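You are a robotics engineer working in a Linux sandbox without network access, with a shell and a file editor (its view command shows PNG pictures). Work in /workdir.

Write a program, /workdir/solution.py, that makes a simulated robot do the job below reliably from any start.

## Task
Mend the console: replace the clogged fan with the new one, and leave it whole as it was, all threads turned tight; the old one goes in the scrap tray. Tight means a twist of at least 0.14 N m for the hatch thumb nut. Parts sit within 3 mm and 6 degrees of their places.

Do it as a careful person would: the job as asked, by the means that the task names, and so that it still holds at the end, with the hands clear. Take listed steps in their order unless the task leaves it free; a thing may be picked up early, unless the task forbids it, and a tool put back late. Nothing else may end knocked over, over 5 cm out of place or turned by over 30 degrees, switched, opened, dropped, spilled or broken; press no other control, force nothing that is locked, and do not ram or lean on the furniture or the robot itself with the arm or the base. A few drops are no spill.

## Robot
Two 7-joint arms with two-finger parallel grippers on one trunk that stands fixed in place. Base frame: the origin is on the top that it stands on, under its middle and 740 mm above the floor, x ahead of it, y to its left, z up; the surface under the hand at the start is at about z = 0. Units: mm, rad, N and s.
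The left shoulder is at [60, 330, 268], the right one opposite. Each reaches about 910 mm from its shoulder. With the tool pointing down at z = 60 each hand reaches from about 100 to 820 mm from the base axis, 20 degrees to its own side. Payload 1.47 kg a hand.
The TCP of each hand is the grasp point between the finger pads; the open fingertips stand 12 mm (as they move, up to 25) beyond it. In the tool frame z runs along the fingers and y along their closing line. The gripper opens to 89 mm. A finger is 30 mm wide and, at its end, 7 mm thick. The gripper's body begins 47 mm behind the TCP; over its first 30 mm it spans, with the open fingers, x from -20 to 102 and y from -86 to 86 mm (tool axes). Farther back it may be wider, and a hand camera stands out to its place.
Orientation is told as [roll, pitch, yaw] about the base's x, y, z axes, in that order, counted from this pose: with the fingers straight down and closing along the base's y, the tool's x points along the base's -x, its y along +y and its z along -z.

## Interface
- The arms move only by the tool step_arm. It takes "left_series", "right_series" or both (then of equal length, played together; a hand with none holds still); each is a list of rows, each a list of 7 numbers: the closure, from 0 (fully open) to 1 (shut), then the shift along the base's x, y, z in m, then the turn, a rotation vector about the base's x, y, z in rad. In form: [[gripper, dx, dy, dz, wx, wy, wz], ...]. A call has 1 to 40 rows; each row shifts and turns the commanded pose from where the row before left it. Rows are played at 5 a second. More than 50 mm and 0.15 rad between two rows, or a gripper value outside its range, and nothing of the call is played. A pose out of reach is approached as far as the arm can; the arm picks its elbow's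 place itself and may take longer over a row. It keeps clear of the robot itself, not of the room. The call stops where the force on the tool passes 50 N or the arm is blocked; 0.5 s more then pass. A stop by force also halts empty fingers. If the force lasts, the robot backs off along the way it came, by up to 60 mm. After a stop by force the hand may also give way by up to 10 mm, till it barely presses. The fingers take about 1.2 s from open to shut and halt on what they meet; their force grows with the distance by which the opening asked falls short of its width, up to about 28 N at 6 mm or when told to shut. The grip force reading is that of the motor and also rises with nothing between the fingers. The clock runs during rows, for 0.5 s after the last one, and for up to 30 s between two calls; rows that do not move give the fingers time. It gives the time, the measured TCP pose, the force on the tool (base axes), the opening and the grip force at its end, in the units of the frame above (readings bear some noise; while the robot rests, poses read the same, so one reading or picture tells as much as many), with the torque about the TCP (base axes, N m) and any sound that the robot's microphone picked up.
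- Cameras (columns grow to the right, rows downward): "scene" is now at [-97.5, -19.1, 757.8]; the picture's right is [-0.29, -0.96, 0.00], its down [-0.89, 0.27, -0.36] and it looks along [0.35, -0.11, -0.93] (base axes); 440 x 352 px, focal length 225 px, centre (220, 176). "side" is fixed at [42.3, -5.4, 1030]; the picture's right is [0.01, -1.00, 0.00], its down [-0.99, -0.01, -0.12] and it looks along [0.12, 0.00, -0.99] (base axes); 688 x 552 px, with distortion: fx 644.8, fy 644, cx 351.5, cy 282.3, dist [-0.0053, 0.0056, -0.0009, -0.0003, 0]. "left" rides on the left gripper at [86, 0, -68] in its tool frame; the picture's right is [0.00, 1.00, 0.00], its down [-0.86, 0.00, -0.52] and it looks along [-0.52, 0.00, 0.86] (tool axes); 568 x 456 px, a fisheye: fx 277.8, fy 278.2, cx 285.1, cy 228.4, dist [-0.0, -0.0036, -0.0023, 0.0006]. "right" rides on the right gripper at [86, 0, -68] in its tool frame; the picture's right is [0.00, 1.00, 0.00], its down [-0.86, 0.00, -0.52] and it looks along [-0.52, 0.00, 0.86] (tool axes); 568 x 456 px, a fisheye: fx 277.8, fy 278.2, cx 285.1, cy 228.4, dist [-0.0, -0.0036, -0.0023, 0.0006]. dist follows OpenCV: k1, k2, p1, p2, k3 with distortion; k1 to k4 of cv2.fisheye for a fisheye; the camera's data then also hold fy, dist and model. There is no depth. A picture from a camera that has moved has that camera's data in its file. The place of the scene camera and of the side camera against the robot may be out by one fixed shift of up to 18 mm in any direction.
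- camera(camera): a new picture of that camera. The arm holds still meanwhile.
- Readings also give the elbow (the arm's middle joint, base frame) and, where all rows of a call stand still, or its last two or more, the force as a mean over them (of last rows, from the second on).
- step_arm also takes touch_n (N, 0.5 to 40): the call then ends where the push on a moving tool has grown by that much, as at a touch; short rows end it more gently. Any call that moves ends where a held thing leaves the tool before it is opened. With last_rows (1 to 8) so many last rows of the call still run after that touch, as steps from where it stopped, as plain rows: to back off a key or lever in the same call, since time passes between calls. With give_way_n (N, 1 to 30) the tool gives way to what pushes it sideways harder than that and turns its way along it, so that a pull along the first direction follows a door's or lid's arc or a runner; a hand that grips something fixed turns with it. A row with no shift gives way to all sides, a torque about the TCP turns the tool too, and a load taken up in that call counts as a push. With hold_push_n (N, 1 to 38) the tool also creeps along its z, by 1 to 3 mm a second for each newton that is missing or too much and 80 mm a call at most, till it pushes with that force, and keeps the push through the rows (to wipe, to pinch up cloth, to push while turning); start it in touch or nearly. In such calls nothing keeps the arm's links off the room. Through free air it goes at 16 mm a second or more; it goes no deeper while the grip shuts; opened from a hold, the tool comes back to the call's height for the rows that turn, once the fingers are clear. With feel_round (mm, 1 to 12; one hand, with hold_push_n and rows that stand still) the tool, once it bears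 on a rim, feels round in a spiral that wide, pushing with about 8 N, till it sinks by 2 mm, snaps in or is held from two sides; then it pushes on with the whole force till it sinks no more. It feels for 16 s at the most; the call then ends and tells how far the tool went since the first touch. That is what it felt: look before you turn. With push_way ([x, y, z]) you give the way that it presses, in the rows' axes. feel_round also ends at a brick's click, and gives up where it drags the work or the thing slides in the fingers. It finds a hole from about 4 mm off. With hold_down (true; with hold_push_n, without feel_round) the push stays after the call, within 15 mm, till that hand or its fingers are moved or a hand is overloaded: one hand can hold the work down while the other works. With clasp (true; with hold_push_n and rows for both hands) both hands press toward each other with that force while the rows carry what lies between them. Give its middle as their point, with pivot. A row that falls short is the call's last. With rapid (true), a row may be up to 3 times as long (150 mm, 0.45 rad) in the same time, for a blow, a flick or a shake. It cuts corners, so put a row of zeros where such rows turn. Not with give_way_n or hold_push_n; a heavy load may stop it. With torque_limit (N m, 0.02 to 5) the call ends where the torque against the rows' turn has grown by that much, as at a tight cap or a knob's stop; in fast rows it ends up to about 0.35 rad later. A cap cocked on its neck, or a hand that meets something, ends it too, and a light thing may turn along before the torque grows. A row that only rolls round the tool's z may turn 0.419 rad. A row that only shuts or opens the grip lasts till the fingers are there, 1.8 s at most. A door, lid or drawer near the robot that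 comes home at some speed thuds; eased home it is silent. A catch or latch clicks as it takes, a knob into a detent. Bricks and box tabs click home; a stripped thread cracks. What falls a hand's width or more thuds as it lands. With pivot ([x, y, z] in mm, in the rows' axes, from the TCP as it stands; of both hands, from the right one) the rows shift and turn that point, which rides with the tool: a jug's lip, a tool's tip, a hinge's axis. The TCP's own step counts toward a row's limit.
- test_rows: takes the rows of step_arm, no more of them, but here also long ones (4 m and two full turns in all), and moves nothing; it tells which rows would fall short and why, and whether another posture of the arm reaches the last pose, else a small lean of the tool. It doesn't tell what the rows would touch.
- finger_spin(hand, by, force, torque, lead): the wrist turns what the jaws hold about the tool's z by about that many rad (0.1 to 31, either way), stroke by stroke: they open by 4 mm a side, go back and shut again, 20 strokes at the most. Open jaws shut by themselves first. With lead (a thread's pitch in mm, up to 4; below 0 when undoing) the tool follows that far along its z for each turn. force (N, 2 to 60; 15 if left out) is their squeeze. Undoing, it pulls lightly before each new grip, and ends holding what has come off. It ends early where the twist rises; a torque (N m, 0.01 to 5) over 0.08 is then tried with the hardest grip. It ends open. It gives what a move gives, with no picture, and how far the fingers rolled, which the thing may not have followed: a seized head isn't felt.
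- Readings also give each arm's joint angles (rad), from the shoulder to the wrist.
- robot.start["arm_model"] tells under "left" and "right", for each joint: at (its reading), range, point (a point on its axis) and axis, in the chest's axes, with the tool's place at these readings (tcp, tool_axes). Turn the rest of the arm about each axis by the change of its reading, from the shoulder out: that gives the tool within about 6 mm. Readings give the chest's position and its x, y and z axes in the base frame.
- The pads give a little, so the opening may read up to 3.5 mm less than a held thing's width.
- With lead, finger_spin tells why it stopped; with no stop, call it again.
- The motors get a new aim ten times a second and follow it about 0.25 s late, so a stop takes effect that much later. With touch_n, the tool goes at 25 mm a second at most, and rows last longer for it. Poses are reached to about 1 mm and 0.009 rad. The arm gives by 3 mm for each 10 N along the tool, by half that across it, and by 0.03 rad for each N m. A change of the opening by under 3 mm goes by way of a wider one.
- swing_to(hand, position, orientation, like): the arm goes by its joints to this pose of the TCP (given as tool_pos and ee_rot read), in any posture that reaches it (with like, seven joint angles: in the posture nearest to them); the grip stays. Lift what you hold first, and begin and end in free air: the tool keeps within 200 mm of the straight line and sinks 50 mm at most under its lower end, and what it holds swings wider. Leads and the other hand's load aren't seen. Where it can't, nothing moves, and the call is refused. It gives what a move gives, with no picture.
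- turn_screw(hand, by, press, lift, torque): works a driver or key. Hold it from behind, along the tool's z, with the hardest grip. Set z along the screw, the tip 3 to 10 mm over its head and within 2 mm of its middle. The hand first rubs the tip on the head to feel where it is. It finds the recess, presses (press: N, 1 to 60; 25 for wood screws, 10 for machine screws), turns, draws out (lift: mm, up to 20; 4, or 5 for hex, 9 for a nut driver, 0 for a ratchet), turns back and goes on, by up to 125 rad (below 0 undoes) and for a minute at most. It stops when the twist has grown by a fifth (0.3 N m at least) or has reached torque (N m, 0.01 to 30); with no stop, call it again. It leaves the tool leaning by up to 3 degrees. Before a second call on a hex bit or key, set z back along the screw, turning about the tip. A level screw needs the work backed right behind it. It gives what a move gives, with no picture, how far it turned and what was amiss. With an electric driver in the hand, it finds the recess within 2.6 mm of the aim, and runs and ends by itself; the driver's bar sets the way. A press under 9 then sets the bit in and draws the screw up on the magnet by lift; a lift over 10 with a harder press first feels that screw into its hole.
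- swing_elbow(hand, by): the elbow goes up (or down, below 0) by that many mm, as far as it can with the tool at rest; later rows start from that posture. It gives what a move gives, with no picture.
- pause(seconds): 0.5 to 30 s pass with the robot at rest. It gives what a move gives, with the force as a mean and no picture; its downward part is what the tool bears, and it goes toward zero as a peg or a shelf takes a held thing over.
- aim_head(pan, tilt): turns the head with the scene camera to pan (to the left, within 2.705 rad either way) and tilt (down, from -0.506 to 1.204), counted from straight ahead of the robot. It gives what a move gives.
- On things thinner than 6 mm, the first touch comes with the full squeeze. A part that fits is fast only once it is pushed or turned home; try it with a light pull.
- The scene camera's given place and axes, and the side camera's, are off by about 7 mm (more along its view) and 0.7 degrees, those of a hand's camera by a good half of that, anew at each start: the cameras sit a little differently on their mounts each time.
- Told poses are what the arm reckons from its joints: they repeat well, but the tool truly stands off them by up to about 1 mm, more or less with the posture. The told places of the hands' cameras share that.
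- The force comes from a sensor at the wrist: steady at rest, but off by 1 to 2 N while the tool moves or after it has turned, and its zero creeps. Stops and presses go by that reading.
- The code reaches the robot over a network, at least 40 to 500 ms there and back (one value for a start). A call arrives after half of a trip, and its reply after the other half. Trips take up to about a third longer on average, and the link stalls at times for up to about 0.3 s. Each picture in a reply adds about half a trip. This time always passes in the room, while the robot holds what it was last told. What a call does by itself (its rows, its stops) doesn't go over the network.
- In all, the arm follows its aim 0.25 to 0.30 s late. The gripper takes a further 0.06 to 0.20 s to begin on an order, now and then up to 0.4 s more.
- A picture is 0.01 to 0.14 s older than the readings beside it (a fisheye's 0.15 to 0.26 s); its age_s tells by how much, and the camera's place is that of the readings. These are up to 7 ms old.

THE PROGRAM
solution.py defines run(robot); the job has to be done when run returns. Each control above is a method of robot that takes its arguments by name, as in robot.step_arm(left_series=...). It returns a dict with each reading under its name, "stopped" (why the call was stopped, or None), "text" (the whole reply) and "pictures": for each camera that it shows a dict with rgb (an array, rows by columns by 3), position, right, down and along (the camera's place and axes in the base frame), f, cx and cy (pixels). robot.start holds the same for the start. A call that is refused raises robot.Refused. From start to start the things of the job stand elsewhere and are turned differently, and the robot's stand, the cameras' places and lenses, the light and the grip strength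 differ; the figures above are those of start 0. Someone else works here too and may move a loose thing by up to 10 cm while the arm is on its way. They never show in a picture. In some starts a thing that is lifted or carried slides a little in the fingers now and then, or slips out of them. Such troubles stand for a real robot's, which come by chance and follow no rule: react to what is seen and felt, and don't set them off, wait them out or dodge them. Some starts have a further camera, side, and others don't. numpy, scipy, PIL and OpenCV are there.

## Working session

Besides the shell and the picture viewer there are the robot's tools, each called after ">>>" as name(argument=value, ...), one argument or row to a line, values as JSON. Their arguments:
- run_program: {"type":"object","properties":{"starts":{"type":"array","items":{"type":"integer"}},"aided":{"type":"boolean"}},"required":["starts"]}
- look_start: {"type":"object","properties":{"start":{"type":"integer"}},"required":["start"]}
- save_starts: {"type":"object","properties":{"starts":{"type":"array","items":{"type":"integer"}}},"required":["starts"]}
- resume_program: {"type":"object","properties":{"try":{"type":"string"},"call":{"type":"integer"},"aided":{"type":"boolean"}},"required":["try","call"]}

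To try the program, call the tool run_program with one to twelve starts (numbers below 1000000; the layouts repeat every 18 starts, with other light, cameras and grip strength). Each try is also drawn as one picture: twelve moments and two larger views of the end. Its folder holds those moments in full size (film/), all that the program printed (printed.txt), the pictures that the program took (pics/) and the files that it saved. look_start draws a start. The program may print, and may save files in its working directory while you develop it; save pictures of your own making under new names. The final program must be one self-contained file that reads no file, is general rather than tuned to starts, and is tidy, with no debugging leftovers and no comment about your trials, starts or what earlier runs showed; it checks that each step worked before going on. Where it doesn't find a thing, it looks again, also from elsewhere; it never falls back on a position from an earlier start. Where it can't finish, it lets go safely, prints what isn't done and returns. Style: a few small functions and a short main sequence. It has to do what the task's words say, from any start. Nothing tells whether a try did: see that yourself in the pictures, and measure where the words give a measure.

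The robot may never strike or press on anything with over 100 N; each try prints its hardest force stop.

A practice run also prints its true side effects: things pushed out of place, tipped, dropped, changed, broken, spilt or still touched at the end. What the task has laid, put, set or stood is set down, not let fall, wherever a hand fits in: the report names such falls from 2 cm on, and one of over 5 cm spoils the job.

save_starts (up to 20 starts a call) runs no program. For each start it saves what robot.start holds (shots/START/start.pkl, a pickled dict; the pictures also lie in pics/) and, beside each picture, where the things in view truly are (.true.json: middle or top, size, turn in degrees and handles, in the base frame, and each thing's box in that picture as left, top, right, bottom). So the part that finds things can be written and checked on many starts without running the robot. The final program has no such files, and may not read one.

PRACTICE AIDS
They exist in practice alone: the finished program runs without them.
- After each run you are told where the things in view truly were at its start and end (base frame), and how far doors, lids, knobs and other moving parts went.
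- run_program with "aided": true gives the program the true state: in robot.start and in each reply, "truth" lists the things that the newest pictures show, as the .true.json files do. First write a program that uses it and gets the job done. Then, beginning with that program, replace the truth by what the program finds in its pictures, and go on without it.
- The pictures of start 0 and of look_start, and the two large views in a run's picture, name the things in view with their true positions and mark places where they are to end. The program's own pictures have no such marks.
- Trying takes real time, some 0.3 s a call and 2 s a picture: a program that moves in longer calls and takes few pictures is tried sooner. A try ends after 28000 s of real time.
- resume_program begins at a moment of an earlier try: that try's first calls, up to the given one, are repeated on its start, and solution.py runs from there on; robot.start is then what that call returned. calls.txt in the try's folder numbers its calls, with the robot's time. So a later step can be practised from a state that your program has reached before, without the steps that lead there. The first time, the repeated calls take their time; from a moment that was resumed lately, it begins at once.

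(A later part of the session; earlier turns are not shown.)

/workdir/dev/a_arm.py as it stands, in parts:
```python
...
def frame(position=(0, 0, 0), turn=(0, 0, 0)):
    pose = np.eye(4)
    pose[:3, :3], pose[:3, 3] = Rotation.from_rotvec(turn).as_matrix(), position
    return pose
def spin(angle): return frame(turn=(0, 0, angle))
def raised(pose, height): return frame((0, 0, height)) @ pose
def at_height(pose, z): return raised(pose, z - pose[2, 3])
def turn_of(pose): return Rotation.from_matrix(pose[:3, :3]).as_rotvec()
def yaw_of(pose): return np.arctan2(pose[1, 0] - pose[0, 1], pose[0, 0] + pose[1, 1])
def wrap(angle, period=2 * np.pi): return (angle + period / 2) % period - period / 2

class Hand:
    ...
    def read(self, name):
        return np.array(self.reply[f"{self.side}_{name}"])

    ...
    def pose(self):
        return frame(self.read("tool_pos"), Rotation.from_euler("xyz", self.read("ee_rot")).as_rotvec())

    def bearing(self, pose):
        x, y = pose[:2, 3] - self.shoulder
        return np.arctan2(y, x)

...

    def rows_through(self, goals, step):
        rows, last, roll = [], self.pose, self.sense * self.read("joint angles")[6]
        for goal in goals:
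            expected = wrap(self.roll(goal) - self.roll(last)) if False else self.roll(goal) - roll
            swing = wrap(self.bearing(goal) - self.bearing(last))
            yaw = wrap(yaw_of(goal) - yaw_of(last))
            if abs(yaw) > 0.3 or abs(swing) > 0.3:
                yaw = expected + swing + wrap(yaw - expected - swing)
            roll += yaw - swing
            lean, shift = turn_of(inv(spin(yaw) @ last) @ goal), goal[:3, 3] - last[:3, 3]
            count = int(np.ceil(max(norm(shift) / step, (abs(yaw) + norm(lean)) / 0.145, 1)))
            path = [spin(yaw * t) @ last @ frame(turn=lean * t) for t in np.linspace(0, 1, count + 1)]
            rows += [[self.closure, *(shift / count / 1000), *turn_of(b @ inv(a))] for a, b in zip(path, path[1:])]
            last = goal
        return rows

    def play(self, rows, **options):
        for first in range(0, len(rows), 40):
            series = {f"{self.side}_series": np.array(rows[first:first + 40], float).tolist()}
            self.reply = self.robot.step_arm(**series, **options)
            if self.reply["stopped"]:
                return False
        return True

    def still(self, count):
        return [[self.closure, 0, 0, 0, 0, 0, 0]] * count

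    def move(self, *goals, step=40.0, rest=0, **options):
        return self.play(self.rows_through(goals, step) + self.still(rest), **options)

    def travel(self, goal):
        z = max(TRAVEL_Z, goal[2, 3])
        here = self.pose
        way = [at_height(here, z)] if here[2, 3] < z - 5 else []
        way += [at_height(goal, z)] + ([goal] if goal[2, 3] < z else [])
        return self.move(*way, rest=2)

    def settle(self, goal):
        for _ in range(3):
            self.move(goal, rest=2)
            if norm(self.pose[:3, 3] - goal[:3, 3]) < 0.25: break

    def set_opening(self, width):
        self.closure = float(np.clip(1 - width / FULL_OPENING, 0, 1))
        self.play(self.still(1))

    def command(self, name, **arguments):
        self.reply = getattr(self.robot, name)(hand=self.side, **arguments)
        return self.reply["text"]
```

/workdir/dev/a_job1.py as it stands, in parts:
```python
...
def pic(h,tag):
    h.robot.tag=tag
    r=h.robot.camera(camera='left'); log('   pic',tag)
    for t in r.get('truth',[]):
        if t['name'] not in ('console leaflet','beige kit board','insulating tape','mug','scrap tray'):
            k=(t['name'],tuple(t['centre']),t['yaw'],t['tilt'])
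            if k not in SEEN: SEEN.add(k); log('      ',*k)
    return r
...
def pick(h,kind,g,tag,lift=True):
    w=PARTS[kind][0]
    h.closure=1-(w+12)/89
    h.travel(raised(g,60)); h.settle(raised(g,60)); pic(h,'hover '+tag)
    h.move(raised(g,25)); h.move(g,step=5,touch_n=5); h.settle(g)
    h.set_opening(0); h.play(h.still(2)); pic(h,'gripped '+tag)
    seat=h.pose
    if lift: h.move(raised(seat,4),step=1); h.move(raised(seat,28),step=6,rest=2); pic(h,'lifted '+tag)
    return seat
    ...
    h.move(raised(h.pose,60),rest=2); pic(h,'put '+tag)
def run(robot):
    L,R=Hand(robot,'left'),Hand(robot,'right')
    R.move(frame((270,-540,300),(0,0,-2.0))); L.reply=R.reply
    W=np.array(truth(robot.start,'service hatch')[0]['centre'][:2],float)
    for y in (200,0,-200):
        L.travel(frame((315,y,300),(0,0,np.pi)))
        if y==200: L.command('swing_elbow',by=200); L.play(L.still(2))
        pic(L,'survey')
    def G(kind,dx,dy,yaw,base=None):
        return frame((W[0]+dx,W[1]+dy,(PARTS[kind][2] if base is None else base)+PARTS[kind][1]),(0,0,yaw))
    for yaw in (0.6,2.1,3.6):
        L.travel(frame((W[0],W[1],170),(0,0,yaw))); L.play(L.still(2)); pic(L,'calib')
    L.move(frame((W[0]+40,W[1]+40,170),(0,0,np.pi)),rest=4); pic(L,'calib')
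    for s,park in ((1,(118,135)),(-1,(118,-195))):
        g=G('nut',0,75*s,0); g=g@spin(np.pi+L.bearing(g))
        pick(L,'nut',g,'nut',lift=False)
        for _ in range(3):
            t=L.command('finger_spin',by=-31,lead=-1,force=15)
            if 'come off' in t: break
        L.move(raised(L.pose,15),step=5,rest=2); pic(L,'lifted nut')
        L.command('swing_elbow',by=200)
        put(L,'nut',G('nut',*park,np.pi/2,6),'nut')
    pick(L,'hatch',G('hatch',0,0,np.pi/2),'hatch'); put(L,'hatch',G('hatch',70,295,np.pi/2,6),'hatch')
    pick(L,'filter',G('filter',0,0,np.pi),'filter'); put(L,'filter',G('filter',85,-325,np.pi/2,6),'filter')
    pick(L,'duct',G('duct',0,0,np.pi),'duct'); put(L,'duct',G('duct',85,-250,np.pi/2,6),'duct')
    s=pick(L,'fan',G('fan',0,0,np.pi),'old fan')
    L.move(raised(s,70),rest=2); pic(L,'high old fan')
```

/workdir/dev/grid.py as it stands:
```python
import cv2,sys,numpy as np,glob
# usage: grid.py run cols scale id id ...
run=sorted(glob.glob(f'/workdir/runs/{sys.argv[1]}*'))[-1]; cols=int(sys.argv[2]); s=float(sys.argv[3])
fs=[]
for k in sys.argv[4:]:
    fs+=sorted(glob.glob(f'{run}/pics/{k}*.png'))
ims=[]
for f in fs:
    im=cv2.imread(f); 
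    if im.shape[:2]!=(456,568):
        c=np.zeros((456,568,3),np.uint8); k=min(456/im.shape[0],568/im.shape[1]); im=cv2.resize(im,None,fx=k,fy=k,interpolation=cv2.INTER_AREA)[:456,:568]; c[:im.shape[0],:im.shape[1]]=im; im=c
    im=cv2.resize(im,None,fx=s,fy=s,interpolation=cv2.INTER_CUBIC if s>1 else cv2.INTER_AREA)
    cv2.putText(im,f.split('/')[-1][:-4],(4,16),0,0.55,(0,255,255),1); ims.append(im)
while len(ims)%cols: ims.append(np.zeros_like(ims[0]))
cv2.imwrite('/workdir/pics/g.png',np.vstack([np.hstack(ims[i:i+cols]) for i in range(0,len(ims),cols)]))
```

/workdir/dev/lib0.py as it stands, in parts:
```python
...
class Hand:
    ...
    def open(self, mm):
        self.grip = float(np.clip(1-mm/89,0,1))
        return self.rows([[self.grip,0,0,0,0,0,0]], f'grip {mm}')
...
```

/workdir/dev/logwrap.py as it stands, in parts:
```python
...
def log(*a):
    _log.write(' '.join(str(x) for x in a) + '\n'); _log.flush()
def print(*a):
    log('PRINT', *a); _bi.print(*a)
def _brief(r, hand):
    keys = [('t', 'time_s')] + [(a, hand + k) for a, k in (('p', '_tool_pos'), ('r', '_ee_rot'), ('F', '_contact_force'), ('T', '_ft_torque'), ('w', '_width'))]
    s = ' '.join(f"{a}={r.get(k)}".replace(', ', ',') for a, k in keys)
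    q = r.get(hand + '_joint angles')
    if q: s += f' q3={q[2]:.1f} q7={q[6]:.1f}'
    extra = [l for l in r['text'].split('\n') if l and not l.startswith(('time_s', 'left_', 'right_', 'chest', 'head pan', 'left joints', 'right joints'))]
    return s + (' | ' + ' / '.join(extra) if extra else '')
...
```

```bash
cd /workdir; python3 - <<'EOF'
s=open('dev/a_arm.py').read()
a=s.index('    def rows_through'); b=s.index('    def play')
s=s[:a]+'''    def rows_through(self, goals, step):
        rows, last, roll = [], self.pose, self.sense * self.read("joint angles")[6]
        for goal in goals:
            swing = wrap(self.bearing(goal) - self.bearing(last))
            expected = self.roll(goal) - roll + swing
            yaw = expected + wrap(yaw_of(goal) - yaw_of(last) - expected)
            roll += yaw - swing
            lean, shift = turn_of(inv(spin(yaw) @ last) @ goal), goal[:3, 3] - last[:3, 3]
            angle = abs(yaw) + norm(lean)
            tail = 1 / max(norm(shift) / 3, angle / 0.03, 1)
            count = int(np.ceil(max(norm(shift) / step, angle / 0.145)))
            times = np.r_[np.linspace(0, 1 - tail, count + 1), 1] if tail < 0.5 and step > 3 else np.linspace(0, 1, count + 1)
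            path = [frame(shift * t) @ frame(last[:3, 3]) @ spin(yaw * t) @ frame(-last[:3, 3]) @ last @ frame(turn=lean * t) for t in times]
            rows += [[self.closure, *((b - a)[:3, 3] / 1000), *turn_of(b @ inv(a))] for a, b in zip(path, path[1:])]
            last = goal
        return rows

'''+s[b:]
a=s.index('    def settle'); b=s.index('    def set_opening')
s=s[:a]+s[b:]
open('dev/a_arm.py','w').write(s)
j=open('dev/a_job1.py').read()
j=j.replace("h.travel(raised(g,60)); h.settle(raised(g,60)); pic","h.travel(raised(g,60)); pic").replace("h.move(g,step=5,touch_n=5); h.settle(g)","h.move(g,step=5,touch_n=5)")
open('dev/a_job1.py','w').write(j)
open('dev/a_help.py','w').write(j[:j.index('def run(')])
EOF
cat > dev/a_exp2.py <<'EOF'

def run(robot):
    L=Hand(robot,'left'); L.closure=1
    seat=frame(SEAT,(0,0,np.pi))
    L.move(raised(seat,50),rest=2); L.move(raised(seat,32),rest=2); pic(L,'over pins')
    for off in ((0,0),(0.7,0),(0,0.7),(1.2,0),(0,-1.2),(-1.7,0),(2.5,0)):
        log('OFFSET',off)
        g=frame((*off,0))@seat
        L.move(raised(g,34),raised(g,30),rest=1)
        L.move(raised(g,-2),step=2.5,touch_n=4)
        L.play(L.still(2))
        if off==(0,0):
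            L.play(L.still(8),hold_push_n=12); pic(L,'pushed')
        if off!=(2.5,0): L.move(raised(g,36),step=6)
    L.play(L.still(5),hold_push_n=8,feel_round=3); pic(L,'felt')
    L.move(raised(L.pose,4),step=2);L.move(at_height(L.pose,135),step=10)
    L.travel(frame((207,-225,135),(0,0,np.pi))); pic(L,'tray')
EOF
grep -A3 "pic hover old fan" runs/012_start0/log.txt | cut -c1-200; grep -B3 "pic gripped" runs/012_start0/log.txt | grep -v -E "PIC|^--|1r" | cut -c1-200; grep -A1 -E "stopped in row" runs/012_start0/log.txt | grep 1r | cut -c1-150; tail -2 runs/012_start0/calls.txt
```

```text
   pic hover old fan
#138 l 1r c0.30 d=[-0.1,0.5,-34.8]  t=526.2 p=[237.0,45.8,83.2] r=[0.002,-0.005,-3.14] F=[0.0,0.2,-1.1] T=[-0.01,0.0,0.0] w=61.9 q3=1.2 q7=0.5
#139 l 5r c0.30 d=[0.0,-0.8,-24.6] {'touch_n': 5} t=527.8 p=[237.2,44.7,59.6] r=[0.005,0.004,-3.14] F=[0.1,0.1,0.1] T=[-0.01,0.01,0.01] w=61.9 q3=1.3 q7=0.6
#140 l 3r c0.30 d=[-0.2,0.3,-1.0]  t=529.0 p=[237.1,44.9,58.2] r=[-0.005,-0.002,-3.14] F=[0.1,-0.2,0.1] T=[0.03,0.01,0.01] w=61.9 q3=1.4 q7=0.6
#32 l 2r c1.00 d=[0.0,0.0,0.0]  t=47.8 p=[236.6,120.2,103.6] r=[-0.002,-0.001,2.269] F=[-2.4,-1.5,0.1] T=[-0.07,-0.06,0.01] w=21.6 q3=0.3 q7=-0.2
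   pic gripped nut
#56 l 2r c1.00 d=[0.0,0.0,0.0]  t=243.7 p=[236.9,-30.1,103.6] r=[-0.002,0.006,2.026] F=[-0.7,-0.5,0.0] T=[0.0,0.03,-0.01] w=22.0 q3=0.4 q7=-0.0
   pic gripped nut
#81 l 2r c1.00 d=[0.0,0.0,0.0]  t=450.0 p=[237.8,44.9,104.1] r=[0.005,0.002,1.567] F=[-0.9,0.5,1.6] T=[0.12,-0.04,0.11] w=28.1 q3=0.8 q7=-0.8
   pic gripped hatch
#102 l 2r c1.00 d=[0.0,0.0,0.0]  t=477.5 p=[237.1,44.8,89.2] r=[0.0,0.0,-3.136] F=[-0.2,0.1,0.3] T=[-0.01,0.0,0.0] w=50.0 q3=1.3 q7=0.5
   pic gripped filter
#122 l 2r c1.00 d=[0.0,0.0,0.0]  t=505.1 p=[237.0,45.1,72.5] r=[0.004,0.002,-3.138] F=[-0.1,-0.2,0.5] T=[0.03,-0.01,-0.01] w=57.2 q3=1.3 q7=0.5
   pic gripped duct
#144 l 2r c1.00 d=[0.0,0.0,0.0]  t=534.3 p=[237.0,44.9,58.8] r=[0.002,0.002,-3.138] F=[-0.2,0.1,0.5] T=[0.0,-0.04,0.0] w=50.0 q3=1.3 q7=0.6
   pic gripped old fan
#43 l 1r c0.62 d=[0.0,0.0,0.0]  t=228.5 p=[354.0,180.8,32.7] r=[0.002,-0.002,1.565] F=[0.3,0.0,0.2] T=[0.01,0.04,-0.01] w=34.6 q3=-0.1 q7=-1.1
#67 l 1r c0.62 d=[0.0,0.0,0.0]  t=433.4 p=[354.3,-150.4,32.4] r=[-0.002,-0.002,1.566] F=[-0.1,0.0,0.4] T=[-0.01,-0.01,0.0] w=34.6 q3=0.6 q7=-0.2
#89 l 1r c0.55 d=[0.0,0.0,0.0]  t=460.6 p=[306.7,340.6,36.4] r=[-0.002,-0.007,1.574] F=[0.2,0.1,-0.2] T=[-0.01,0.02,0.0] w=40.0 q3=0.1 q7=-1.6
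#110 l 1r c0.30 d=[0.0,0.0,0.0]  t=489.4 p=[321.9,-280.5,33.9] r=[-0.004,-0.002,1.569] F=[0.1,0.2,0.1] T=[-0.03,0.0,-0.01] w=61.9 q3=2.5 q7=-0.7
#130 l 1r c0.22 d=[0.0,0.0,0.0]  t=516.4 p=[322.2,-204.7,29.8] r=[-0.002,0.0,1.571] F=[-0.1,0.0,0.3] T=[0.0,-0.03,0.0] w=69.1 q3=2.5 q7=-0.8
149 539.4 s step_arm
150 539.5 s camera
```

```bash
cd /workdir; (cat dev/a_arm.py dev/a_help.py; echo "SEAT=(237.0,44.9,58.8)"; cat dev/a_exp2.py dev/logwrap.py) > solution.py; sed -i "s/if q: s += f' q3={q\[2\]:.1f} q7={q\[6\]:.1f}'/if q: s += f' q237={q[1]:.1f},{q[2]:.1f},{q[6]:.1f} e=' + ','.join('%.0f' % v for v in r[hand + '_elbow'])/" dev/logwrap.py solution.py; python3 -c "
import json
for l in open('runs/012_start0/meta.jsonl'):
    m=json.loads(l); print(m['n'],m['tag'],m['state']['left_joint angles'],m['state']['left_elbow']) if 'put' in m['tag'] or 'hover' in m['tag'] else 0"
```

```text
25 hover nut [0.579, -0.651, 0.295, 2.782, 0.204, 0.998, -0.162] [-63.1, 391.9, 532.0]
41 before put nut [0.616, -0.073, -0.152, 2.744, -0.028, 0.475, -1.079] [88.9, 319.0, 564.0]
45 put nut [0.604, -0.227, -0.14, 2.716, -0.054, 0.653, -1.066] [51.0, 345.2, 564.9]
50 hover nut [0.757, -0.154, 0.347, 2.4, 0.07, 0.883, -0.058] [50.0, 314.2, 565.1]
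65 before put nut [0.456, 0.654, 0.639, 1.826, -0.515, 0.833, -0.215] [237.0, 208.8, 475.2]
69 put nut [0.429, 0.578, 0.686, 1.806, -0.45, 0.92, -0.262] [223.1, 219.1, 491.0]
74 hover hatch [0.302, -0.49, 0.689, 2.601, 0.374, 0.96, -0.857] [-47.9, 328.1, 546.1]
87 before put hatch [-0.077, -0.393, 0.051, 3.025, 0.038, 0.508, -1.634] [-2.8, 322.1, 559.1]
91 put hatch [-0.073, -0.595, 0.042, 2.983, 0.024, 0.75, -1.623] [-60.1, 319.0, 540.2]
95 hover filter [-0.087, -0.696, 1.051, 2.587, 0.688, 1.066, 0.466] [-102.9, 269.8, 510.0]
108 before put filter [-1.56, -0.998, 2.466, 1.239, 0.628, 1.115, -0.71] [90.1, 61.0, 392.2]
112 put filter [-1.539, -0.946, 2.419, 1.215, 0.611, 1.194, -0.698] [87.0, 67.9, 407.0]
117 hover duct [-0.058, -0.611, 1.061, 2.613, 0.651, 0.97, 0.504] [-84.1, 276.0, 522.9]
128 before put duct [-1.454, -0.787, 2.436, 1.665, 0.607, 0.916, -0.827] [66.1, 92.1, 447.2]
132 put duct [-1.421, -0.723, 2.375, 1.641, 0.571, 1.012, -0.803] [62.9, 105.0, 463.1]
137 hover old fan [-0.052, -0.548, 1.082, 2.632, 0.625, 0.897, 0.538] [-69.1, 277.0, 531.0]
```

>>> resume_program(
  try="012_start0",
  call=149,
  aided=true,
)

```text
start 0: the program ran to its end; ended at 603 s after 38 calls; force stops 0; side effects: gc old is still touched; picture: runs/015_start0/film.png
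truly, at the start (base frame, mm): new fan middle [123.0, 210.0, 11.0], turned -8.0 degrees; service hatch middle [237.0, 45.0, 83.0], turned -90.0 degrees; hatch thumb nut middle [237.0, 120.0, 85.0], turned -90.0 degrees; hatch thumb nut middle [237.0, -30.0, 85.0], turned -90.0 degrees; scrap tray top [207.0, -225.0, 10.0], turned -90.0 degrees; console leaflet middle [524.0, 101.0, 133.0], turned -94.0 degrees; game console middle [237.0, 15.0, 47.0], turned -90.0 degrees; beige kit board middle [262.0, 60.0, 3.0], turned -90.0 degrees; scrap tray middle [207.0, -225.0, 20.0], turned -90.0 degrees; insulating tape middle [610.0, -260.0, 10.0], turned -90.0 degrees
truly, at the end (base frame, mm): new fan middle [122.0, 210.0, 11.0], turned -8.0 degrees; dust filter middle [322.0, -280.0, 12.0], turned 180.0 degrees; service hatch middle [307.0, 341.0, 16.0], turned -90.0 degrees; orange air duct middle [323.0, -204.0, 14.0], turned 180.0 degrees; hatch thumb nut middle [355.0, -150.0, 15.0], turned -108.0 degrees; clogged fan middle [208.0, -225.0, 117.0], turned -90.0 degrees; scrap tray top [207.0, -225.0, 10.0], turned -90.0 degrees; scrap tray middle [207.0, -225.0, 20.0], turned -90.0 degrees; game console middle [237.0, 15.0, 47.0], turned -90.0 degrees; beige kit board middle [262.0, 60.0, 3.0], turned -90.0 degrees; mug middle [580.0, -400.0, 48.0], turned -50.0 degrees; insulating tape middle [610.0, -260.0, 10.0], turned -90.0 degrees
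```

```bash
cd /workdir; cut -c1-420 runs/015_start0/log.txt | grep -v -E "PIC|^     " | sed 's/the force on the tool changed by as much as was asked; the commanded pose now lies on the row.s line, as far along as the tool got/touch/'; python3 dev/grid.py 012_start0 3 0.8 145 148 150 ; cp pics/g.png pics/g1.png
```

```text
#1 l 4r c1.00 d=[0.1,0.0,-20.6]  t=540.8 p=[237.1,45.0,108.6] r=[-0.002,-0.003,3.137] F=[0.1,-0.2,0.0] T=[0.04,0.0,0.02] w=50.0 q237=-0.5,1.1,0.5 e=-61,275,535
#2 l 4r c1.00 d=[-0.1,-0.1,-17.8]  t=542.2 p=[237.1,44.9,91.1] r=[-0.002,0.002,-3.14] F=[-0.3,0.2,-0.1] T=[-0.01,-0.06,0.02] w=50.0 q237=-0.5,1.2,0.6 e=-48,271,539
   pic over pins
OFFSET (0, 0)
#4 l 3r c1.00 d=[-0.1,0.0,-2.3]  t=543.5 p=[236.8,44.7,88.5] r=[-0.002,0.002,-3.14] F=[-0.2,0.0,-0.1] T=[0.01,-0.05,0.01] w=50.0 q237=-0.5,1.2,0.5 e=-48,268,539
#5 l 13r c1.00 d=[0.2,0.2,-31.7] {'touch_n': 4} t=546.9 p=[237.0,45.0,58.8] r=[0.005,0.0,-3.14] F=[0.1,0.1,0.5] T=[0.01,0.04,0.02] w=50.0 q237=-0.3,1.3,0.6 e=-14,260,548 | stopped in row 13 (left hand): touch
#6 l 2r c1.00 d=[0.0,0.0,0.0]  t=547.9 p=[237.0,45.0,58.8] r=[0.005,0.0,-3.14] F=[0.1,0.1,0.2] T=[0.02,0.02,0.01] w=50.0 q237=-0.3,1.3,0.6 e=-14,260,548
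#7 l 8r c1.00 d=[0.0,0.0,0.0] {'hold_push_n': 12} t=550.1 p=[237.4,44.3,58.8] r=[0.003,0.0,-3.141] F=[-0.2,3.4,10.0] T=[0.13,0.05,-0.03] w=50.0 q237=-0.3,1.3,0.6 e=-12,259,548
   pic pushed
#9 l 8r c1.00 d=[-0.4,0.6,36.0]  t=552.5 p=[236.7,45.7,91.4] r=[-0.003,-0.005,-3.14] F=[0.0,-0.1,-0.5] T=[0.02,0.01,0.0] w=50.0 q237=-0.5,1.2,0.5 e=-47,270,539
OFFSET (0.7, 0)
#10 l 3r c1.00 d=[1.0,-0.8,-2.6]  t=553.7 p=[236.8,44.8,89.0] r=[0.0,0.003,-3.14] F=[0.2,-0.3,-0.3] T=[0.05,0.04,0.0] w=50.0 q237=-0.5,1.2,0.5 e=-46,270,539
#11 l 13r c1.00 d=[0.9,0.1,-32.2] {'touch_n': 4} t=557.0 p=[237.6,45.3,58.9] r=[0.007,0.0,-3.142] F=[-1.0,-0.1,0.6] T=[-0.03,0.04,0.01] w=50.0 q237=-0.3,1.3,0.6 e=-10,261,549 | stopped in row 13 (left hand): touch
#12 l 2r c1.00 d=[0.0,0.0,0.0]  t=558.0 p=[237.6,45.3,58.9] r=[0.005,-0.002,-3.141] F=[-2.9,0.7,1.7] T=[-0.03,0.02,0.02] w=50.0 q237=-0.3,1.3,0.6 e=-10,261,549
#13 l 7r c1.00 d=[0.1,-0.4,35.9]  t=560.0 p=[238.3,44.1,95.0] r=[0.0,0.0,3.133] F=[0.1,0.5,-0.6] T=[-0.08,-0.01,0.01] w=50.0 q237=-0.5,1.1,0.5 e=-48,272,539
OFFSET (0, 0.7)
#14 l 3r c1.00 d=[-1.3,1.5,-6.2]  t=561.2 p=[237.0,45.5,88.4] r=[0.0,0.0,-3.141] F=[0.1,0.2,0.1] T=[-0.04,0.01,0.01] w=50.0 q237=-0.5,1.2,0.6 e=-44,271,541
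#15 l 13r c1.00 d=[0.0,0.1,-31.6] {'touch_n': 4} t=564.7 p=[237.6,45.1,58.5] r=[0.0,0.0,-3.141] F=[-0.3,0.0,0.4] T=[-0.08,0.01,0.01] w=50.0 q237=-0.3,1.3,0.6 e=-8,262,550 | stopped in row 13 (left hand): touch
#16 l 2r c1.00 d=[0.0,0.0,0.0]  t=565.7 p=[237.6,45.1,58.5] r=[0.0,0.0,-3.141] F=[-0.2,0.4,0.1] T=[-0.05,0.0,0.01] w=50.0 q237=-0.3,1.3,0.6 e=-8,262,550
#17 l 8r c1.00 d=[-0.6,0.5,36.3]  t=567.9 p=[236.3,46.3,95.6] r=[0.0,0.0,-3.141] F=[-0.1,0.1,-0.7] T=[-0.02,-0.01,0.0] w=50.0 q237=-0.5,1.1,0.6 e=-50,275,539
OFFSET (1.2, 0)
#18 l 3r c1.00 d=[1.9,-1.4,-6.8]  t=569.1 p=[238.3,44.9,88.9] r=[0.0,0.0,-3.141] F=[-0.1,0.3,-0.5] T=[-0.04,-0.02,0.01] w=50.0 q237=-0.4,1.2,0.6 e=-41,272,542
#19 l 13r c1.00 d=[-0.1,0.0,-32.1] {'touch_n': 4} t=571.2 p=[237.5,44.9,74.2] r=[0.0,0.0,-3.141] F=[-0.6,0.0,-0.2] T=[0.0,0.02,-0.01] w=50.0 q237=-0.4,1.2,0.6 e=-25,268,546 | stopped in row 8 (left hand): touch
#20 l 2r c1.00 d=[0.0,0.0,0.0]  t=572.3 p=[237.6,44.8,73.9] r=[-0.002,-0.003,-3.142] F=[-2.2,0.5,-0.1] T=[0.02,0.09,0.01] w=50.0 q237=-0.4,1.2,0.6 e=-24,267,547
#21 l 5r c1.00 d=[0.6,0.1,20.9]  t=573.9 p=[238.8,44.9,94.4] r=[0.002,0.003,-3.141] F=[0.1,-0.2,-0.6] T=[0.02,0.02,0.0] w=50.0 q237=-0.5,1.1,0.6 e=-45,274,541
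OFFSET (0, -1.2)
#22 l 3r c1.00 d=[-1.8,-1.2,-5.6]  t=575.0 p=[237.2,43.5,89.2] r=[0.002,0.003,-3.141] F=[0.0,-0.1,-0.1] T=[0.0,0.01,0.01] w=50.0 q237=-0.4,1.2,0.6 e=-41,273,542
#23 l 13r c1.00 d=[-0.2,0.2,-32.4] {'touch_n': 4} t=578.4 p=[237.1,44.4,58.5] r=[0.002,0.003,-3.141] F=[-0.4,0.8,1.1] T=[0.09,0.04,-0.01] w=50.0 q237=-0.3,1.3,0.6 e=-5,264,551 | stopped in row 13 (left hand): touch
#24 l 2r c1.00 d=[0.0,0.0,0.0]  t=579.4 p=[237.2,44.4,58.5] r=[0.002,0.003,-3.141] F=[-0.1,0.2,0.4] T=[0.08,0.05,-0.01] w=50.0 q237=-0.3,1.3,0.6 e=-5,264,551
#25 l 8r c1.00 d=[-0.2,-0.7,36.3]  t=581.6 p=[236.9,42.7,95.7] r=[-0.002,-0.004,-3.141] F=[0.0,0.0,-0.2] T=[0.0,0.01,-0.01] w=50.0 q237=-0.4,1.1,0.6 e=-43,275,542
OFFSET (-1.7, 0)
#26 l 3r c1.00 d=[-1.6,2.2,-6.9]  t=582.8 p=[235.3,45.5,88.8] r=[0.0,0.005,-3.142] F=[0.1,0.0,-0.3] T=[0.0,0.02,-0.02] w=50.0 q237=-0.4,1.1,0.6 e=-42,275,542
#27 l 13r c1.00 d=[0.0,-0.6,-32.0] {'touch_n': 4} t=584.1 p=[235.4,45.1,84.4] r=[0.0,0.005,-3.142] F=[0.5,-0.5,-0.4] T=[0.05,-0.05,-0.01] w=50.0 q237=-0.4,1.2,0.6 e=-37,274,544 | stopped in row 3 (left hand): touch
#28 l 2r c1.00 d=[0.0,0.0,0.0]  t=585.1 p=[235.3,45.1,84.5] r=[0.0,0.005,-3.142] F=[0.7,-0.1,-0.4] T=[0.04,-0.04,-0.02] w=50.0 q237=-0.4,1.2,0.6 e=-37,274,544
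#29 l 3r c1.00 d=[0.0,-0.2,10.3]  t=586.3 p=[235.9,45.3,95.4] r=[-0.004,-0.004,-3.141] F=[-0.2,0.1,-0.5] T=[-0.02,-0.03,0.0] w=50.0 q237=-0.5,1.1,0.6 e=-45,276,541
OFFSET (2.5, 0)
#30 l 3r c1.00 d=[3.6,-0.4,-6.6]  t=587.5 p=[239.1,43.9,88.1] r=[-0.001,0.004,-3.142] F=[-0.2,0.2,-0.4] T=[-0.03,-0.03,0.0] w=50.0 q237=-0.4,1.2,0.6 e=-36,273,544
#31 l 13r c1.00 d=[0.4,1.0,-31.3] {'touch_n': 4} t=588.9 p=[239.3,44.4,84.4] r=[-0.001,0.004,-3.142] F=[0.3,-0.2,0.6] T=[0.04,0.03,0.0] w=50.0 q237=-0.4,1.2,0.6 e=-32,272,545 | stopped in row 4 (left hand): touch
#32 l 2r c1.00 d=[0.0,0.0,0.0]  t=589.9 p=[239.2,44.4,84.4] r=[-0.001,0.004,-3.142] F=[0.1,-0.2,0.4] T=[0.04,0.02,0.0] w=50.0 q237=-0.4,1.2,0.6 e=-32,272,545
#33 l 5r c1.00 d=[0.0,0.0,0.0] {'hold_push_n': 8, 'feel_round': 3} t=596.2 p=[237.2,44.7,58.7] r=[-0.004,0.002,-3.133] F=[-0.1,0.1,1.2] T=[-0.01,-0.02,0.0] w=50.0 q237=-0.3,1.3,0.6 e=-1,266,552 | the left tool went since the first touch: [-2.8, 1.0, -25.7] / stopped in row 5 (left hand): it sank and bears again, or is held from two sides; the commanded pose is now the measured one
   pic felt
#35 l 2r c1.00 d=[0.0,0.0,4.0]  t=597.3 p=[237.4,44.6,62.0] r=[-0.004,0.0,-3.133] F=[-0.6,0.1,-0.1] T=[0.02,0.02,-0.02] w=50.0 q237=-0.3,1.3,0.6 e=-5,267,551
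#36 l 9r c1.00 d=[0.0,0.0,73.0]  t=599.7 p=[237.0,44.4,136.8] r=[-0.004,0.002,-3.133] F=[0.4,-0.1,-0.4] T=[0.01,0.05,0.0] w=50.0 q237=-0.6,1.0,0.6 e=-71,289,532
#37 l 10r c1.00 d=[-30.0,-269.4,-1.8]  t=602.4 p=[207.2,-225.6,134.3] r=[0.0,-0.002,-3.141] F=[0.1,-0.2,0.1] T=[0.03,0.01,-0.01] w=50.0 q237=-0.7,2.1,0.9 e=-9,127,474
   pic tray
```

View /workdir/runs/015_start0/film.png

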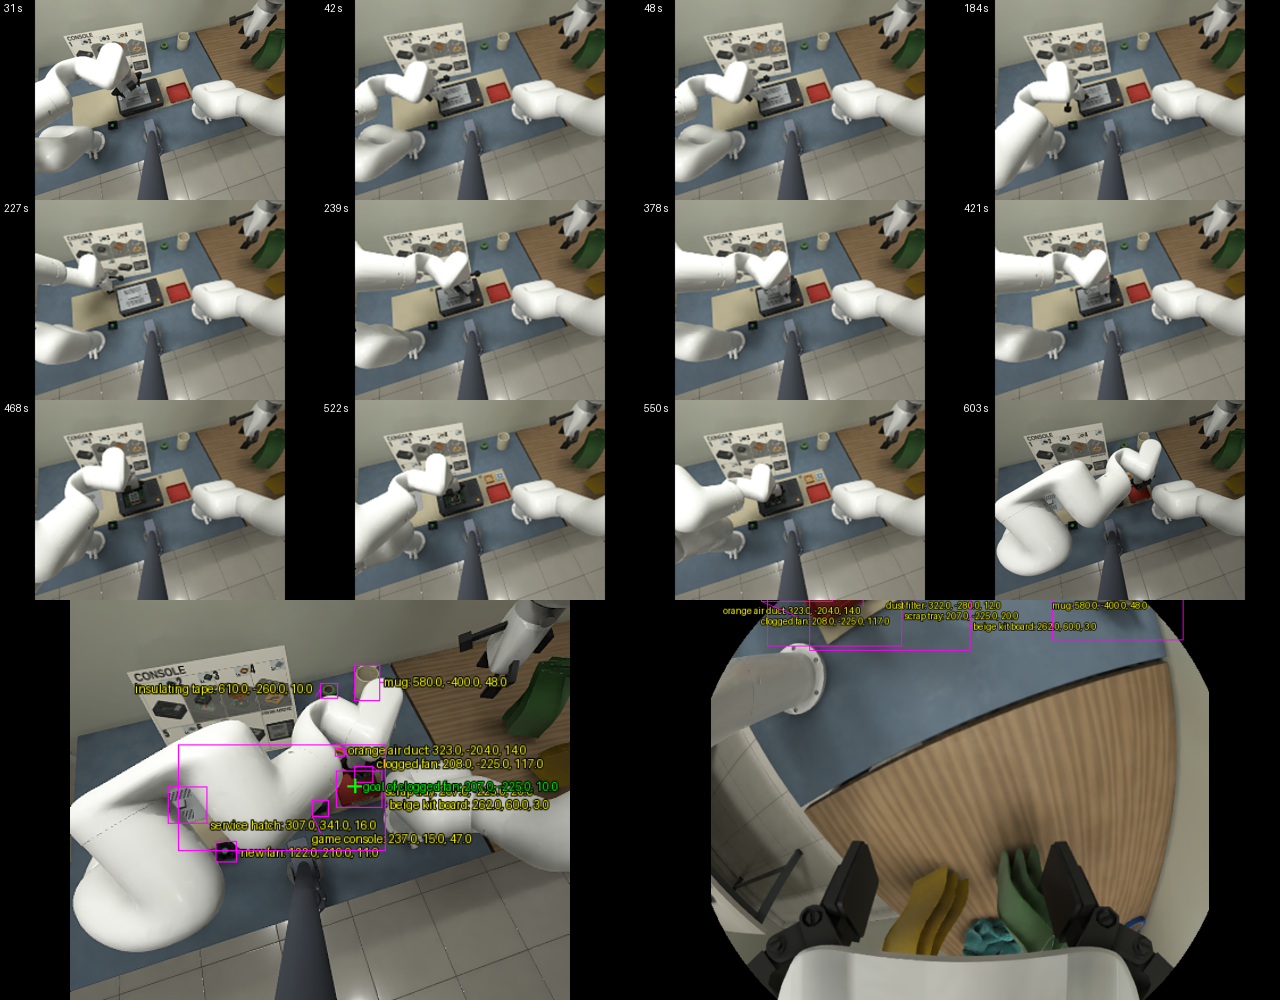

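```bash
cd /workdir; cat > dev/a_exp3.py <<'EOF'

def seat(L,kind,g,rise,push,tag):
    L.travel(raised(g,rise+5)); pic(L,'over seat '+tag)
    L.move(raised(g,-2),step=2.5,touch_n=4); L.play(L.still(2))
    for p in push: L.play(L.still(6),hold_push_n=p)
    pic(L,'pushed '+tag)
def release(L,kind):
    L.set_opening(PARTS[kind][0]+12); L.move(raised(L.pose,60),rest=2); pic(L,'seated '+kind)
def elbow(L):
    L.command('swing_elbow',by=200)
def run(robot):
    L=Hand(robot,'left'); L.closure=1
    release(L,'fan'); elbow(L)
    P=lambda x,y,z,a: frame((x,y,z),(0,0,a))
    pick(L,'duct',P(322.2,-204.7,29.8,np.pi/2),'duct'); L.move(at_height(L.pose,135)); elbow(L)
    seat(L,'duct',P(237,45.1,72.5,np.pi),11,(4,7,10,14),'duct'); L.move(raised(L.pose,2),step=1); L.move(raised(L.pose,-2),step=1); release(L,'duct'); elbow(L)
    pick(L,'filter',P(321.9,-280.5,33.9,np.pi/2),'filter'); L.move(at_height(L.pose,135)); elbow(L)
    seat(L,'filter',P(237.1,44.8,89.2,np.pi),4,(4,8,12),'filter'); release(L,'filter'); elbow(L)
    pick(L,'hatch',P(306.7,340.6,36.4,np.pi/2),'hatch')
    seat(L,'hatch',P(237.8,44.9,104.1,np.pi/2),14,(4,8,12),'hatch'); release(L,'hatch'); elbow(L)
    for park,y in (((354.0,180.8,32.6),120),((354.3,-150.4,32.4),-30)):
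        pick(L,'nut',P(*park,np.pi/2),'nut')
        g=P(237,y,103.6,0); g=g@spin(np.pi+L.bearing(g)+2.6)
        seat(L,'nut',g,11,(3,),'nut')
        z=L.pose[2,3]
        for k in range(12):
            ok=L.play([[1,0,0,-0.000065,0,0,-0.4]]*13,torque_limit=0.1)
            if not ok: break
            if k==0: pic(L,'threaded')
            L.set_opening(32); L.play([[L.closure,0,0,0,0,0,0.4]]*13); L.set_opening(0)
        L.play(L.still(2))
        for k in range(8):
            if not L.play([[1,0,0,0,0,0,-0.03]]*4+L.still(2),torque_limit=0.3): break
            if abs(L.read('ft_torque')[2])>0.3: break
        release(L,'nut'); elbow(L)
EOF
cat dev/a_arm.py dev/a_help.py dev/a_exp3.py dev/logwrap.py > solution.py; tail -7 runs/015_start0/calls.txt
```

```text
181 589.9 s step_arm
182 596.2 s step_arm
183 596.3 s camera
184 597.3 s step_arm
185 599.7 s step_arm
186 602.4 s step_arm
187 602.4 s camera
```

>>> resume_program(
  try="015_start0",
  call=182,
  aided=true,
)

```text
start 0: the program ran to its end; ended at 924 s after 196 calls; force stops 0; side effects: none; picture: runs/016_start0/film.png
truly, at the start (base frame, mm): new fan middle [123.0, 210.0, 11.0], turned -8.0 degrees; service hatch middle [237.0, 45.0, 83.0], turned -90.0 degrees; hatch thumb nut middle [237.0, 120.0, 85.0], turned -90.0 degrees; hatch thumb nut middle [237.0, -30.0, 85.0], turned -90.0 degrees; scrap tray top [207.0, -225.0, 10.0], turned -90.0 degrees; console leaflet middle [524.0, 101.0, 133.0], turned -94.0 degrees; game console middle [237.0, 15.0, 47.0], turned -90.0 degrees; beige kit board middle [262.0, 60.0, 3.0], turned -90.0 degrees; scrap tray middle [207.0, -225.0, 20.0], turned -90.0 degrees; insulating tape middle [610.0, -260.0, 10.0], turned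 -90.0 degrees
truly, at the end (base frame, mm): new fan middle [122.0, 210.0, 11.0], turned -8.0 degrees; dust filter middle [237.0, 45.0, 67.0], turned -90.0 degrees; service hatch middle [238.0, 45.0, 83.0], turned -90.0 degrees; orange air duct middle [237.0, 45.0, 57.0], turned -90.0 degrees; hatch thumb nut middle [237.0, 120.0, 85.0], turned -92.0 degrees; hatch thumb nut middle [237.0, -30.0, 85.0], turned 123.0 degrees; clogged fan middle [237.0, 45.0, 42.0], turned -89.0 degrees; scrap tray top [207.0, -225.0, 10.0], turned -90.0 degrees; game console middle [237.0, 15.0, 47.0], turned -90.0 degrees; beige kit board middle [262.0, 60.0, 3.0], turned -90.0 degrees; scrap tray middle [207.0, -225.0, 20.0], turned -90.0 degrees; console leaflet middle [524.0, 101.0, 133.0], turned -94.0 degrees; mug middle [580.0, -400.0, 48.0], turned -50.0 degrees
```

```bash
cd /workdir; cat > dev/short.sh <<'EOF'
#!/bin/bash
sed -E 's/the force on the tool changed by as much as was asked; the commanded pose now lies on the row.s line, as far along as the tool got/touch/; s/ q237=[^ ]* e=[^ ]*//; s/ t=[0-9.]*//; s/; the commanded pose.*//; s/ \(left hand\)//' "$@" | cut -c1-260
EOF
chmod +x dev/short.sh; dev/short.sh runs/016_start0/log.txt | grep -v -E "PIC|^     |swing_elbow| 1r c| 13r c0.64|pic " | grep -E "hold_push|touch_n.: 4|torque|heard|2r c1.00 d=.0.0,0.0,-?2|4r c1.00 d=.0.0,0.0,0"
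```

```text
#19 l 8r c1.00 d=[-0.1,0.0,-18.0] {'touch_n': 4} p=[236.6,44.9,73.5] r=[-0.005,0.002,-3.14] F=[0.8,-1.9,-1.5] T=[0.16,0.04,0.06] w=56.9 | heard: snap / stopped in row 8: touch
#21 l 6r c1.00 d=[0.0,0.0,0.0] {'hold_push_n': 4} p=[236.7,44.9,73.5] r=[-0.005,0.002,-3.14] F=[-1.0,-0.2,2.9] T=[0.29,0.0,0.0] w=56.9
#22 l 6r c1.00 d=[0.0,0.0,0.0] {'hold_push_n': 7} p=[236.7,44.9,73.5] r=[-0.005,0.002,-3.14] F=[-2.5,2.0,8.4] T=[0.29,0.04,0.01] w=56.9
#23 l 6r c1.00 d=[0.0,0.0,0.0] {'hold_push_n': 10} p=[236.7,44.9,73.5] r=[-0.005,0.002,-3.14] F=[-3.1,3.1,10.9] T=[0.31,0.08,0.0] w=56.9
#24 l 6r c1.00 d=[0.0,0.0,0.0] {'hold_push_n': 14} p=[236.7,44.8,73.5] r=[-0.005,0.002,-3.14] F=[-3.8,4.3,13.5] T=[0.32,0.08,0.0] w=56.9
#26 l 2r c1.00 d=[0.0,0.0,2.0]  p=[236.7,44.8,73.5] r=[-0.004,0.002,-3.14] F=[-4.2,0.4,10.8] T=[0.53,0.19,0.03] w=56.9
#27 l 2r c1.00 d=[0.0,0.0,-2.0]  p=[236.7,44.8,73.4] r=[-0.004,0.004,-3.14] F=[-4.2,5.4,15.2] T=[0.27,0.1,-0.01] w=56.9
#46 l 5r c1.00 d=[0.3,0.5,-11.5] {'touch_n': 4} p=[237.4,44.5,89.5] r=[0.0,0.0,3.138] F=[-0.1,0.6,0.8] T=[-0.05,0.0,-0.01] w=50.0 | heard: snap / stopped in row 5: touch
#48 l 6r c1.00 d=[0.0,0.0,0.0] {'hold_push_n': 4} p=[237.8,44.3,89.4] r=[0.0,0.0,3.138] F=[-0.5,1.2,3.2] T=[-0.01,0.03,0.0] w=50.0
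#49 l 6r c1.00 d=[0.0,0.0,0.0] {'hold_push_n': 8} p=[237.8,44.3,89.4] r=[0.0,-0.002,3.138] F=[-1.8,3.2,8.4] T=[0.04,0.05,0.02] w=50.0
#50 l 6r c1.00 d=[0.0,0.0,0.0] {'hold_push_n': 12} p=[237.9,44.3,89.4] r=[0.002,-0.002,3.138] F=[-4.0,3.1,12.6] T=[0.09,0.13,0.05] w=50.0
#68 l 9r c1.00 d=[-0.4,0.2,-20.9] {'touch_n': 4} p=[238.0,44.3,105.5] r=[-0.002,0.001,1.571] F=[0.4,0.1,-0.7] T=[0.01,0.02,-0.01] w=28.1 | stopped in row 9: touch
#70 l 6r c1.00 d=[0.0,0.0,0.0] {'hold_push_n': 4} p=[238.0,44.5,105.0] r=[-0.004,-0.002,1.571] F=[-2.3,-0.5,4.3] T=[0.37,0.2,0.04] w=28.1
#71 l 6r c1.00 d=[0.0,0.0,0.0] {'hold_push_n': 8} p=[238.0,44.2,105.0] r=[0.0,0.002,1.571] F=[-1.2,0.5,5.4] T=[0.5,-0.01,0.18] w=28.1
#72 l 6r c1.00 d=[0.0,0.0,0.0] {'hold_push_n': 12} p=[238.2,44.0,104.7] r=[0.002,0.004,1.569] F=[-4.8,2.5,12.2] T=[0.07,0.15,-0.1] w=28.1
#90 l 8r c1.00 d=[1.7,-0.1,-17.8] {'touch_n': 4} p=[235.7,120.1,114.8] r=[0.002,-0.002,-1.414] F=[-0.2,0.4,0.4] T=[-0.03,0.0,0.01] w=21.2 | stopped in row 4: touch
#92 l 6r c1.00 d=[0.0,0.0,0.0] {'hold_push_n': 3} p=[236.2,119.4,114.1] r=[0.002,-0.002,-1.414] F=[1.4,-0.5,1.3] T=[-0.03,-0.02,0.0] w=21.2
#94 l 13r c1.00 d=[0.0,0.0,-0.8] {'torque_limit': 0.1} p=[237.2,120.2,112.7] r=[-0.003,-0.005,-0.333] F=[2.5,-0.3,2.0] T=[-0.07,-0.11,0.0] w=21.2
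#99 l 13r c1.00 d=[0.0,0.0,-0.8] {'torque_limit': 0.1} p=[236.4,120.1,111.7] r=[-0.004,-0.004,-0.324] F=[2.6,-0.3,3.0] T=[-0.04,0.01,0.01] w=21.2
#103 l 13r c1.00 d=[0.0,0.0,-0.8] {'torque_limit': 0.1} p=[236.4,120.2,109.9] r=[0.0,-0.002,-0.33] F=[2.5,-0.1,2.8] T=[-0.08,0.09,0.02] w=21.2
#107 l 13r c1.00 d=[0.0,0.0,-0.8] {'torque_limit': 0.1} p=[236.8,120.3,109.2] r=[-0.004,-0.003,-0.332] F=[2.3,0.7,5.5] T=[-0.01,-0.04,0.01] w=21.2
#111 l 13r c1.00 d=[0.0,0.0,-0.8] {'torque_limit': 0.1} p=[236.4,120.2,108.0] r=[-0.003,-0.004,-0.332] F=[2.3,-0.3,4.9] T=[0.02,0.0,-0.02] w=21.6
#115 l 13r c1.00 d=[0.0,0.0,-0.8] {'torque_limit': 0.1} p=[236.3,120.2,107.0] r=[-0.004,-0.002,-0.332] F=[2.2,-0.3,5.6] T=[-0.03,-0.04,-0.01] w=21.6
#119 l 13r c1.00 d=[0.0,0.0,-0.8] {'torque_limit': 0.1} p=[236.2,120.2,105.3] r=[-0.003,-0.002,-0.333] F=[0.1,1.3,3.6] T=[-0.13,0.01,0.02] w=21.6
#123 l 13r c1.00 d=[0.0,0.0,-0.8] {'torque_limit': 0.1} p=[236.3,120.1,103.7] r=[-0.002,0.002,-0.327] F=[-0.1,1.3,2.8] T=[-0.17,0.0,0.03] w=21.6
#127 l 13r c1.00 d=[0.0,0.0,-0.8] {'torque_limit': 0.1} p=[237.0,119.8,102.7] r=[0.0,0.004,-2.925] F=[-0.4,0.2,-0.7] T=[-0.09,0.0,0.0] w=21.2 | stopped in row 6: the torque grew by the amount asked
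#129 l 6r c1.00 d=[0.0,0.0,0.0] {'torque_limit': 0.3} p=[237.3,120.0,102.7] r=[0.0,0.004,-2.974] F=[0.3,1.1,0.4] T=[-0.08,-0.03,-0.05] w=21.6 | stopped in row 3: the torque grew by the amount asked
#146 l 8r c1.00 d=[-1.2,0.4,-18.1] {'touch_n': 4} p=[237.1,-30.4,114.0] r=[0.005,0.002,-1.656] F=[-0.5,0.3,0.4] T=[0.02,0.0,0.01] w=21.2 | stopped in row 5: touch
#148 l 6r c1.00 d=[0.0,0.0,0.0] {'hold_push_n': 3} p=[237.0,-30.2,113.4] r=[0.005,0.003,-1.656] F=[-0.8,-0.3,-0.5] T=[0.11,-0.06,0.0] w=21.2
#150 l 13r c1.00 d=[0.0,0.0,-0.8] {'torque_limit': 0.1} p=[236.9,-30.4,111.2] r=[0.0,0.007,-0.571] F=[-2.7,0.9,4.0] T=[-0.05,0.12,-0.01] w=21.2
#155 l 13r c1.00 d=[0.0,0.0,-0.8] {'torque_limit': 0.1} p=[237.2,-30.6,110.8] r=[-0.002,0.005,-0.572] F=[-2.8,2.0,6.6] T=[-0.01,0.03,0.02] w=21.6
#159 l 13r c1.00 d=[0.0,0.0,-0.8] {'torque_limit': 0.1} p=[237.1,-30.3,109.6] r=[0.002,0.003,-0.57] F=[-4.0,2.3,6.8] T=[-0.07,0.02,0.02] w=21.6
#163 l 13r c1.00 d=[0.0,0.0,-0.8] {'torque_limit': 0.1} p=[237.0,-30.5,108.1] r=[0.004,0.003,-0.578] F=[-3.5,3.0,7.1] T=[-0.11,0.05,0.02] w=21.6
#167 l 13r c1.00 d=[0.0,0.0,-0.8] {'torque_limit': 0.1} p=[237.3,-30.3,106.4] r=[0.002,0.002,-0.574] F=[-0.3,0.8,4.0] T=[-0.08,0.0,0.01] w=21.6
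#171 l 13r c1.00 d=[0.0,0.0,-0.8] {'torque_limit': 0.1} p=[237.4,-30.3,105.2] r=[-0.002,0.004,-0.576] F=[-0.5,-0.4,3.6] T=[0.02,-0.02,-0.02] w=21.6
#175 l 13r c1.00 d=[0.0,0.0,-0.8] {'torque_limit': 0.1} p=[236.7,-30.0,103.9] r=[0.002,0.002,-0.579] F=[-2.0,1.7,4.9] T=[-0.03,0.01,-0.02] w=22.0
#179 l 13r c1.00 d=[0.0,0.0,-0.8] {'torque_limit': 0.1} p=[236.9,-30.2,102.5] r=[0.003,0.002,-0.581] F=[-2.6,1.6,4.9] T=[-0.11,-0.01,0.0] w=22.0
#183 l 13r c1.00 d=[0.0,0.0,-0.8] {'torque_limit': 0.1} p=[237.1,-30.4,102.5] r=[0.0,0.002,-2.122] F=[-1.0,-0.1,-0.3] T=[0.02,-0.06,0.01] w=22.0 | stopped in row 3: the torque grew by the amount asked
#185 l 6r c1.00 d=[0.0,0.0,0.0] {'torque_limit': 0.3} p=[237.1,-30.4,102.5] r=[0.0,0.002,-2.252] F=[-0.1,0.3,0.4] T=[-0.04,-0.02,0.02] w=22.0
#186 l 6r c1.00 d=[0.0,0.0,0.0] {'torque_limit': 0.3} p=[237.1,-30.4,102.5] r=[0.0,0.002,-2.37] F=[-0.1,-0.1,0.0] T=[0.02,-0.02,0.02] w=22.0
#187 l 6r c1.00 d=[0.0,0.0,0.0] {'torque_limit': 0.3} p=[237.1,-30.4,102.5] r=[0.0,0.002,-2.493] F=[0.3,-0.1,-0.1] T=[0.01,0.02,0.0] w=22.0
#188 l 6r c1.00 d=[0.0,0.0,0.0] {'torque_limit': 0.3} p=[237.1,-30.4,102.5] r=[0.0,0.002,-2.613] F=[0.1,0.1,0.2] T=[0.02,-0.01,-0.01] w=22.0
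#189 l 6r c1.00 d=[0.0,0.0,0.0] {'torque_limit': 0.3} p=[237.1,-30.4,102.4] r=[0.0,0.002,-2.731] F=[0.1,-0.1,0.2] T=[0.02,0.03,0.03] w=22.0
#190 l 6r c1.00 d=[0.0,0.0,0.0] {'torque_limit': 0.3} p=[237.1,-30.4,102.4] r=[0.0,0.002,-2.85] F=[-0.4,-0.2,0.0] T=[0.04,-0.07,0.03] w=22.0
#191 l 6r c1.00 d=[0.0,0.0,0.0] {'torque_limit': 0.3} p=[237.1,-30.4,102.4] r=[0.0,0.002,-2.974] F=[0.3,-0.1,0.1] T=[0.0,0.05,0.03] w=22.0
#192 l 6r c1.00 d=[0.0,0.0,0.0] {'torque_limit': 0.3} p=[237.1,-30.4,102.4] r=[0.0,0.002,-3.091] F=[-0.5,0.3,0.3] T=[-0.05,-0.06,0.03] w=22.0
```

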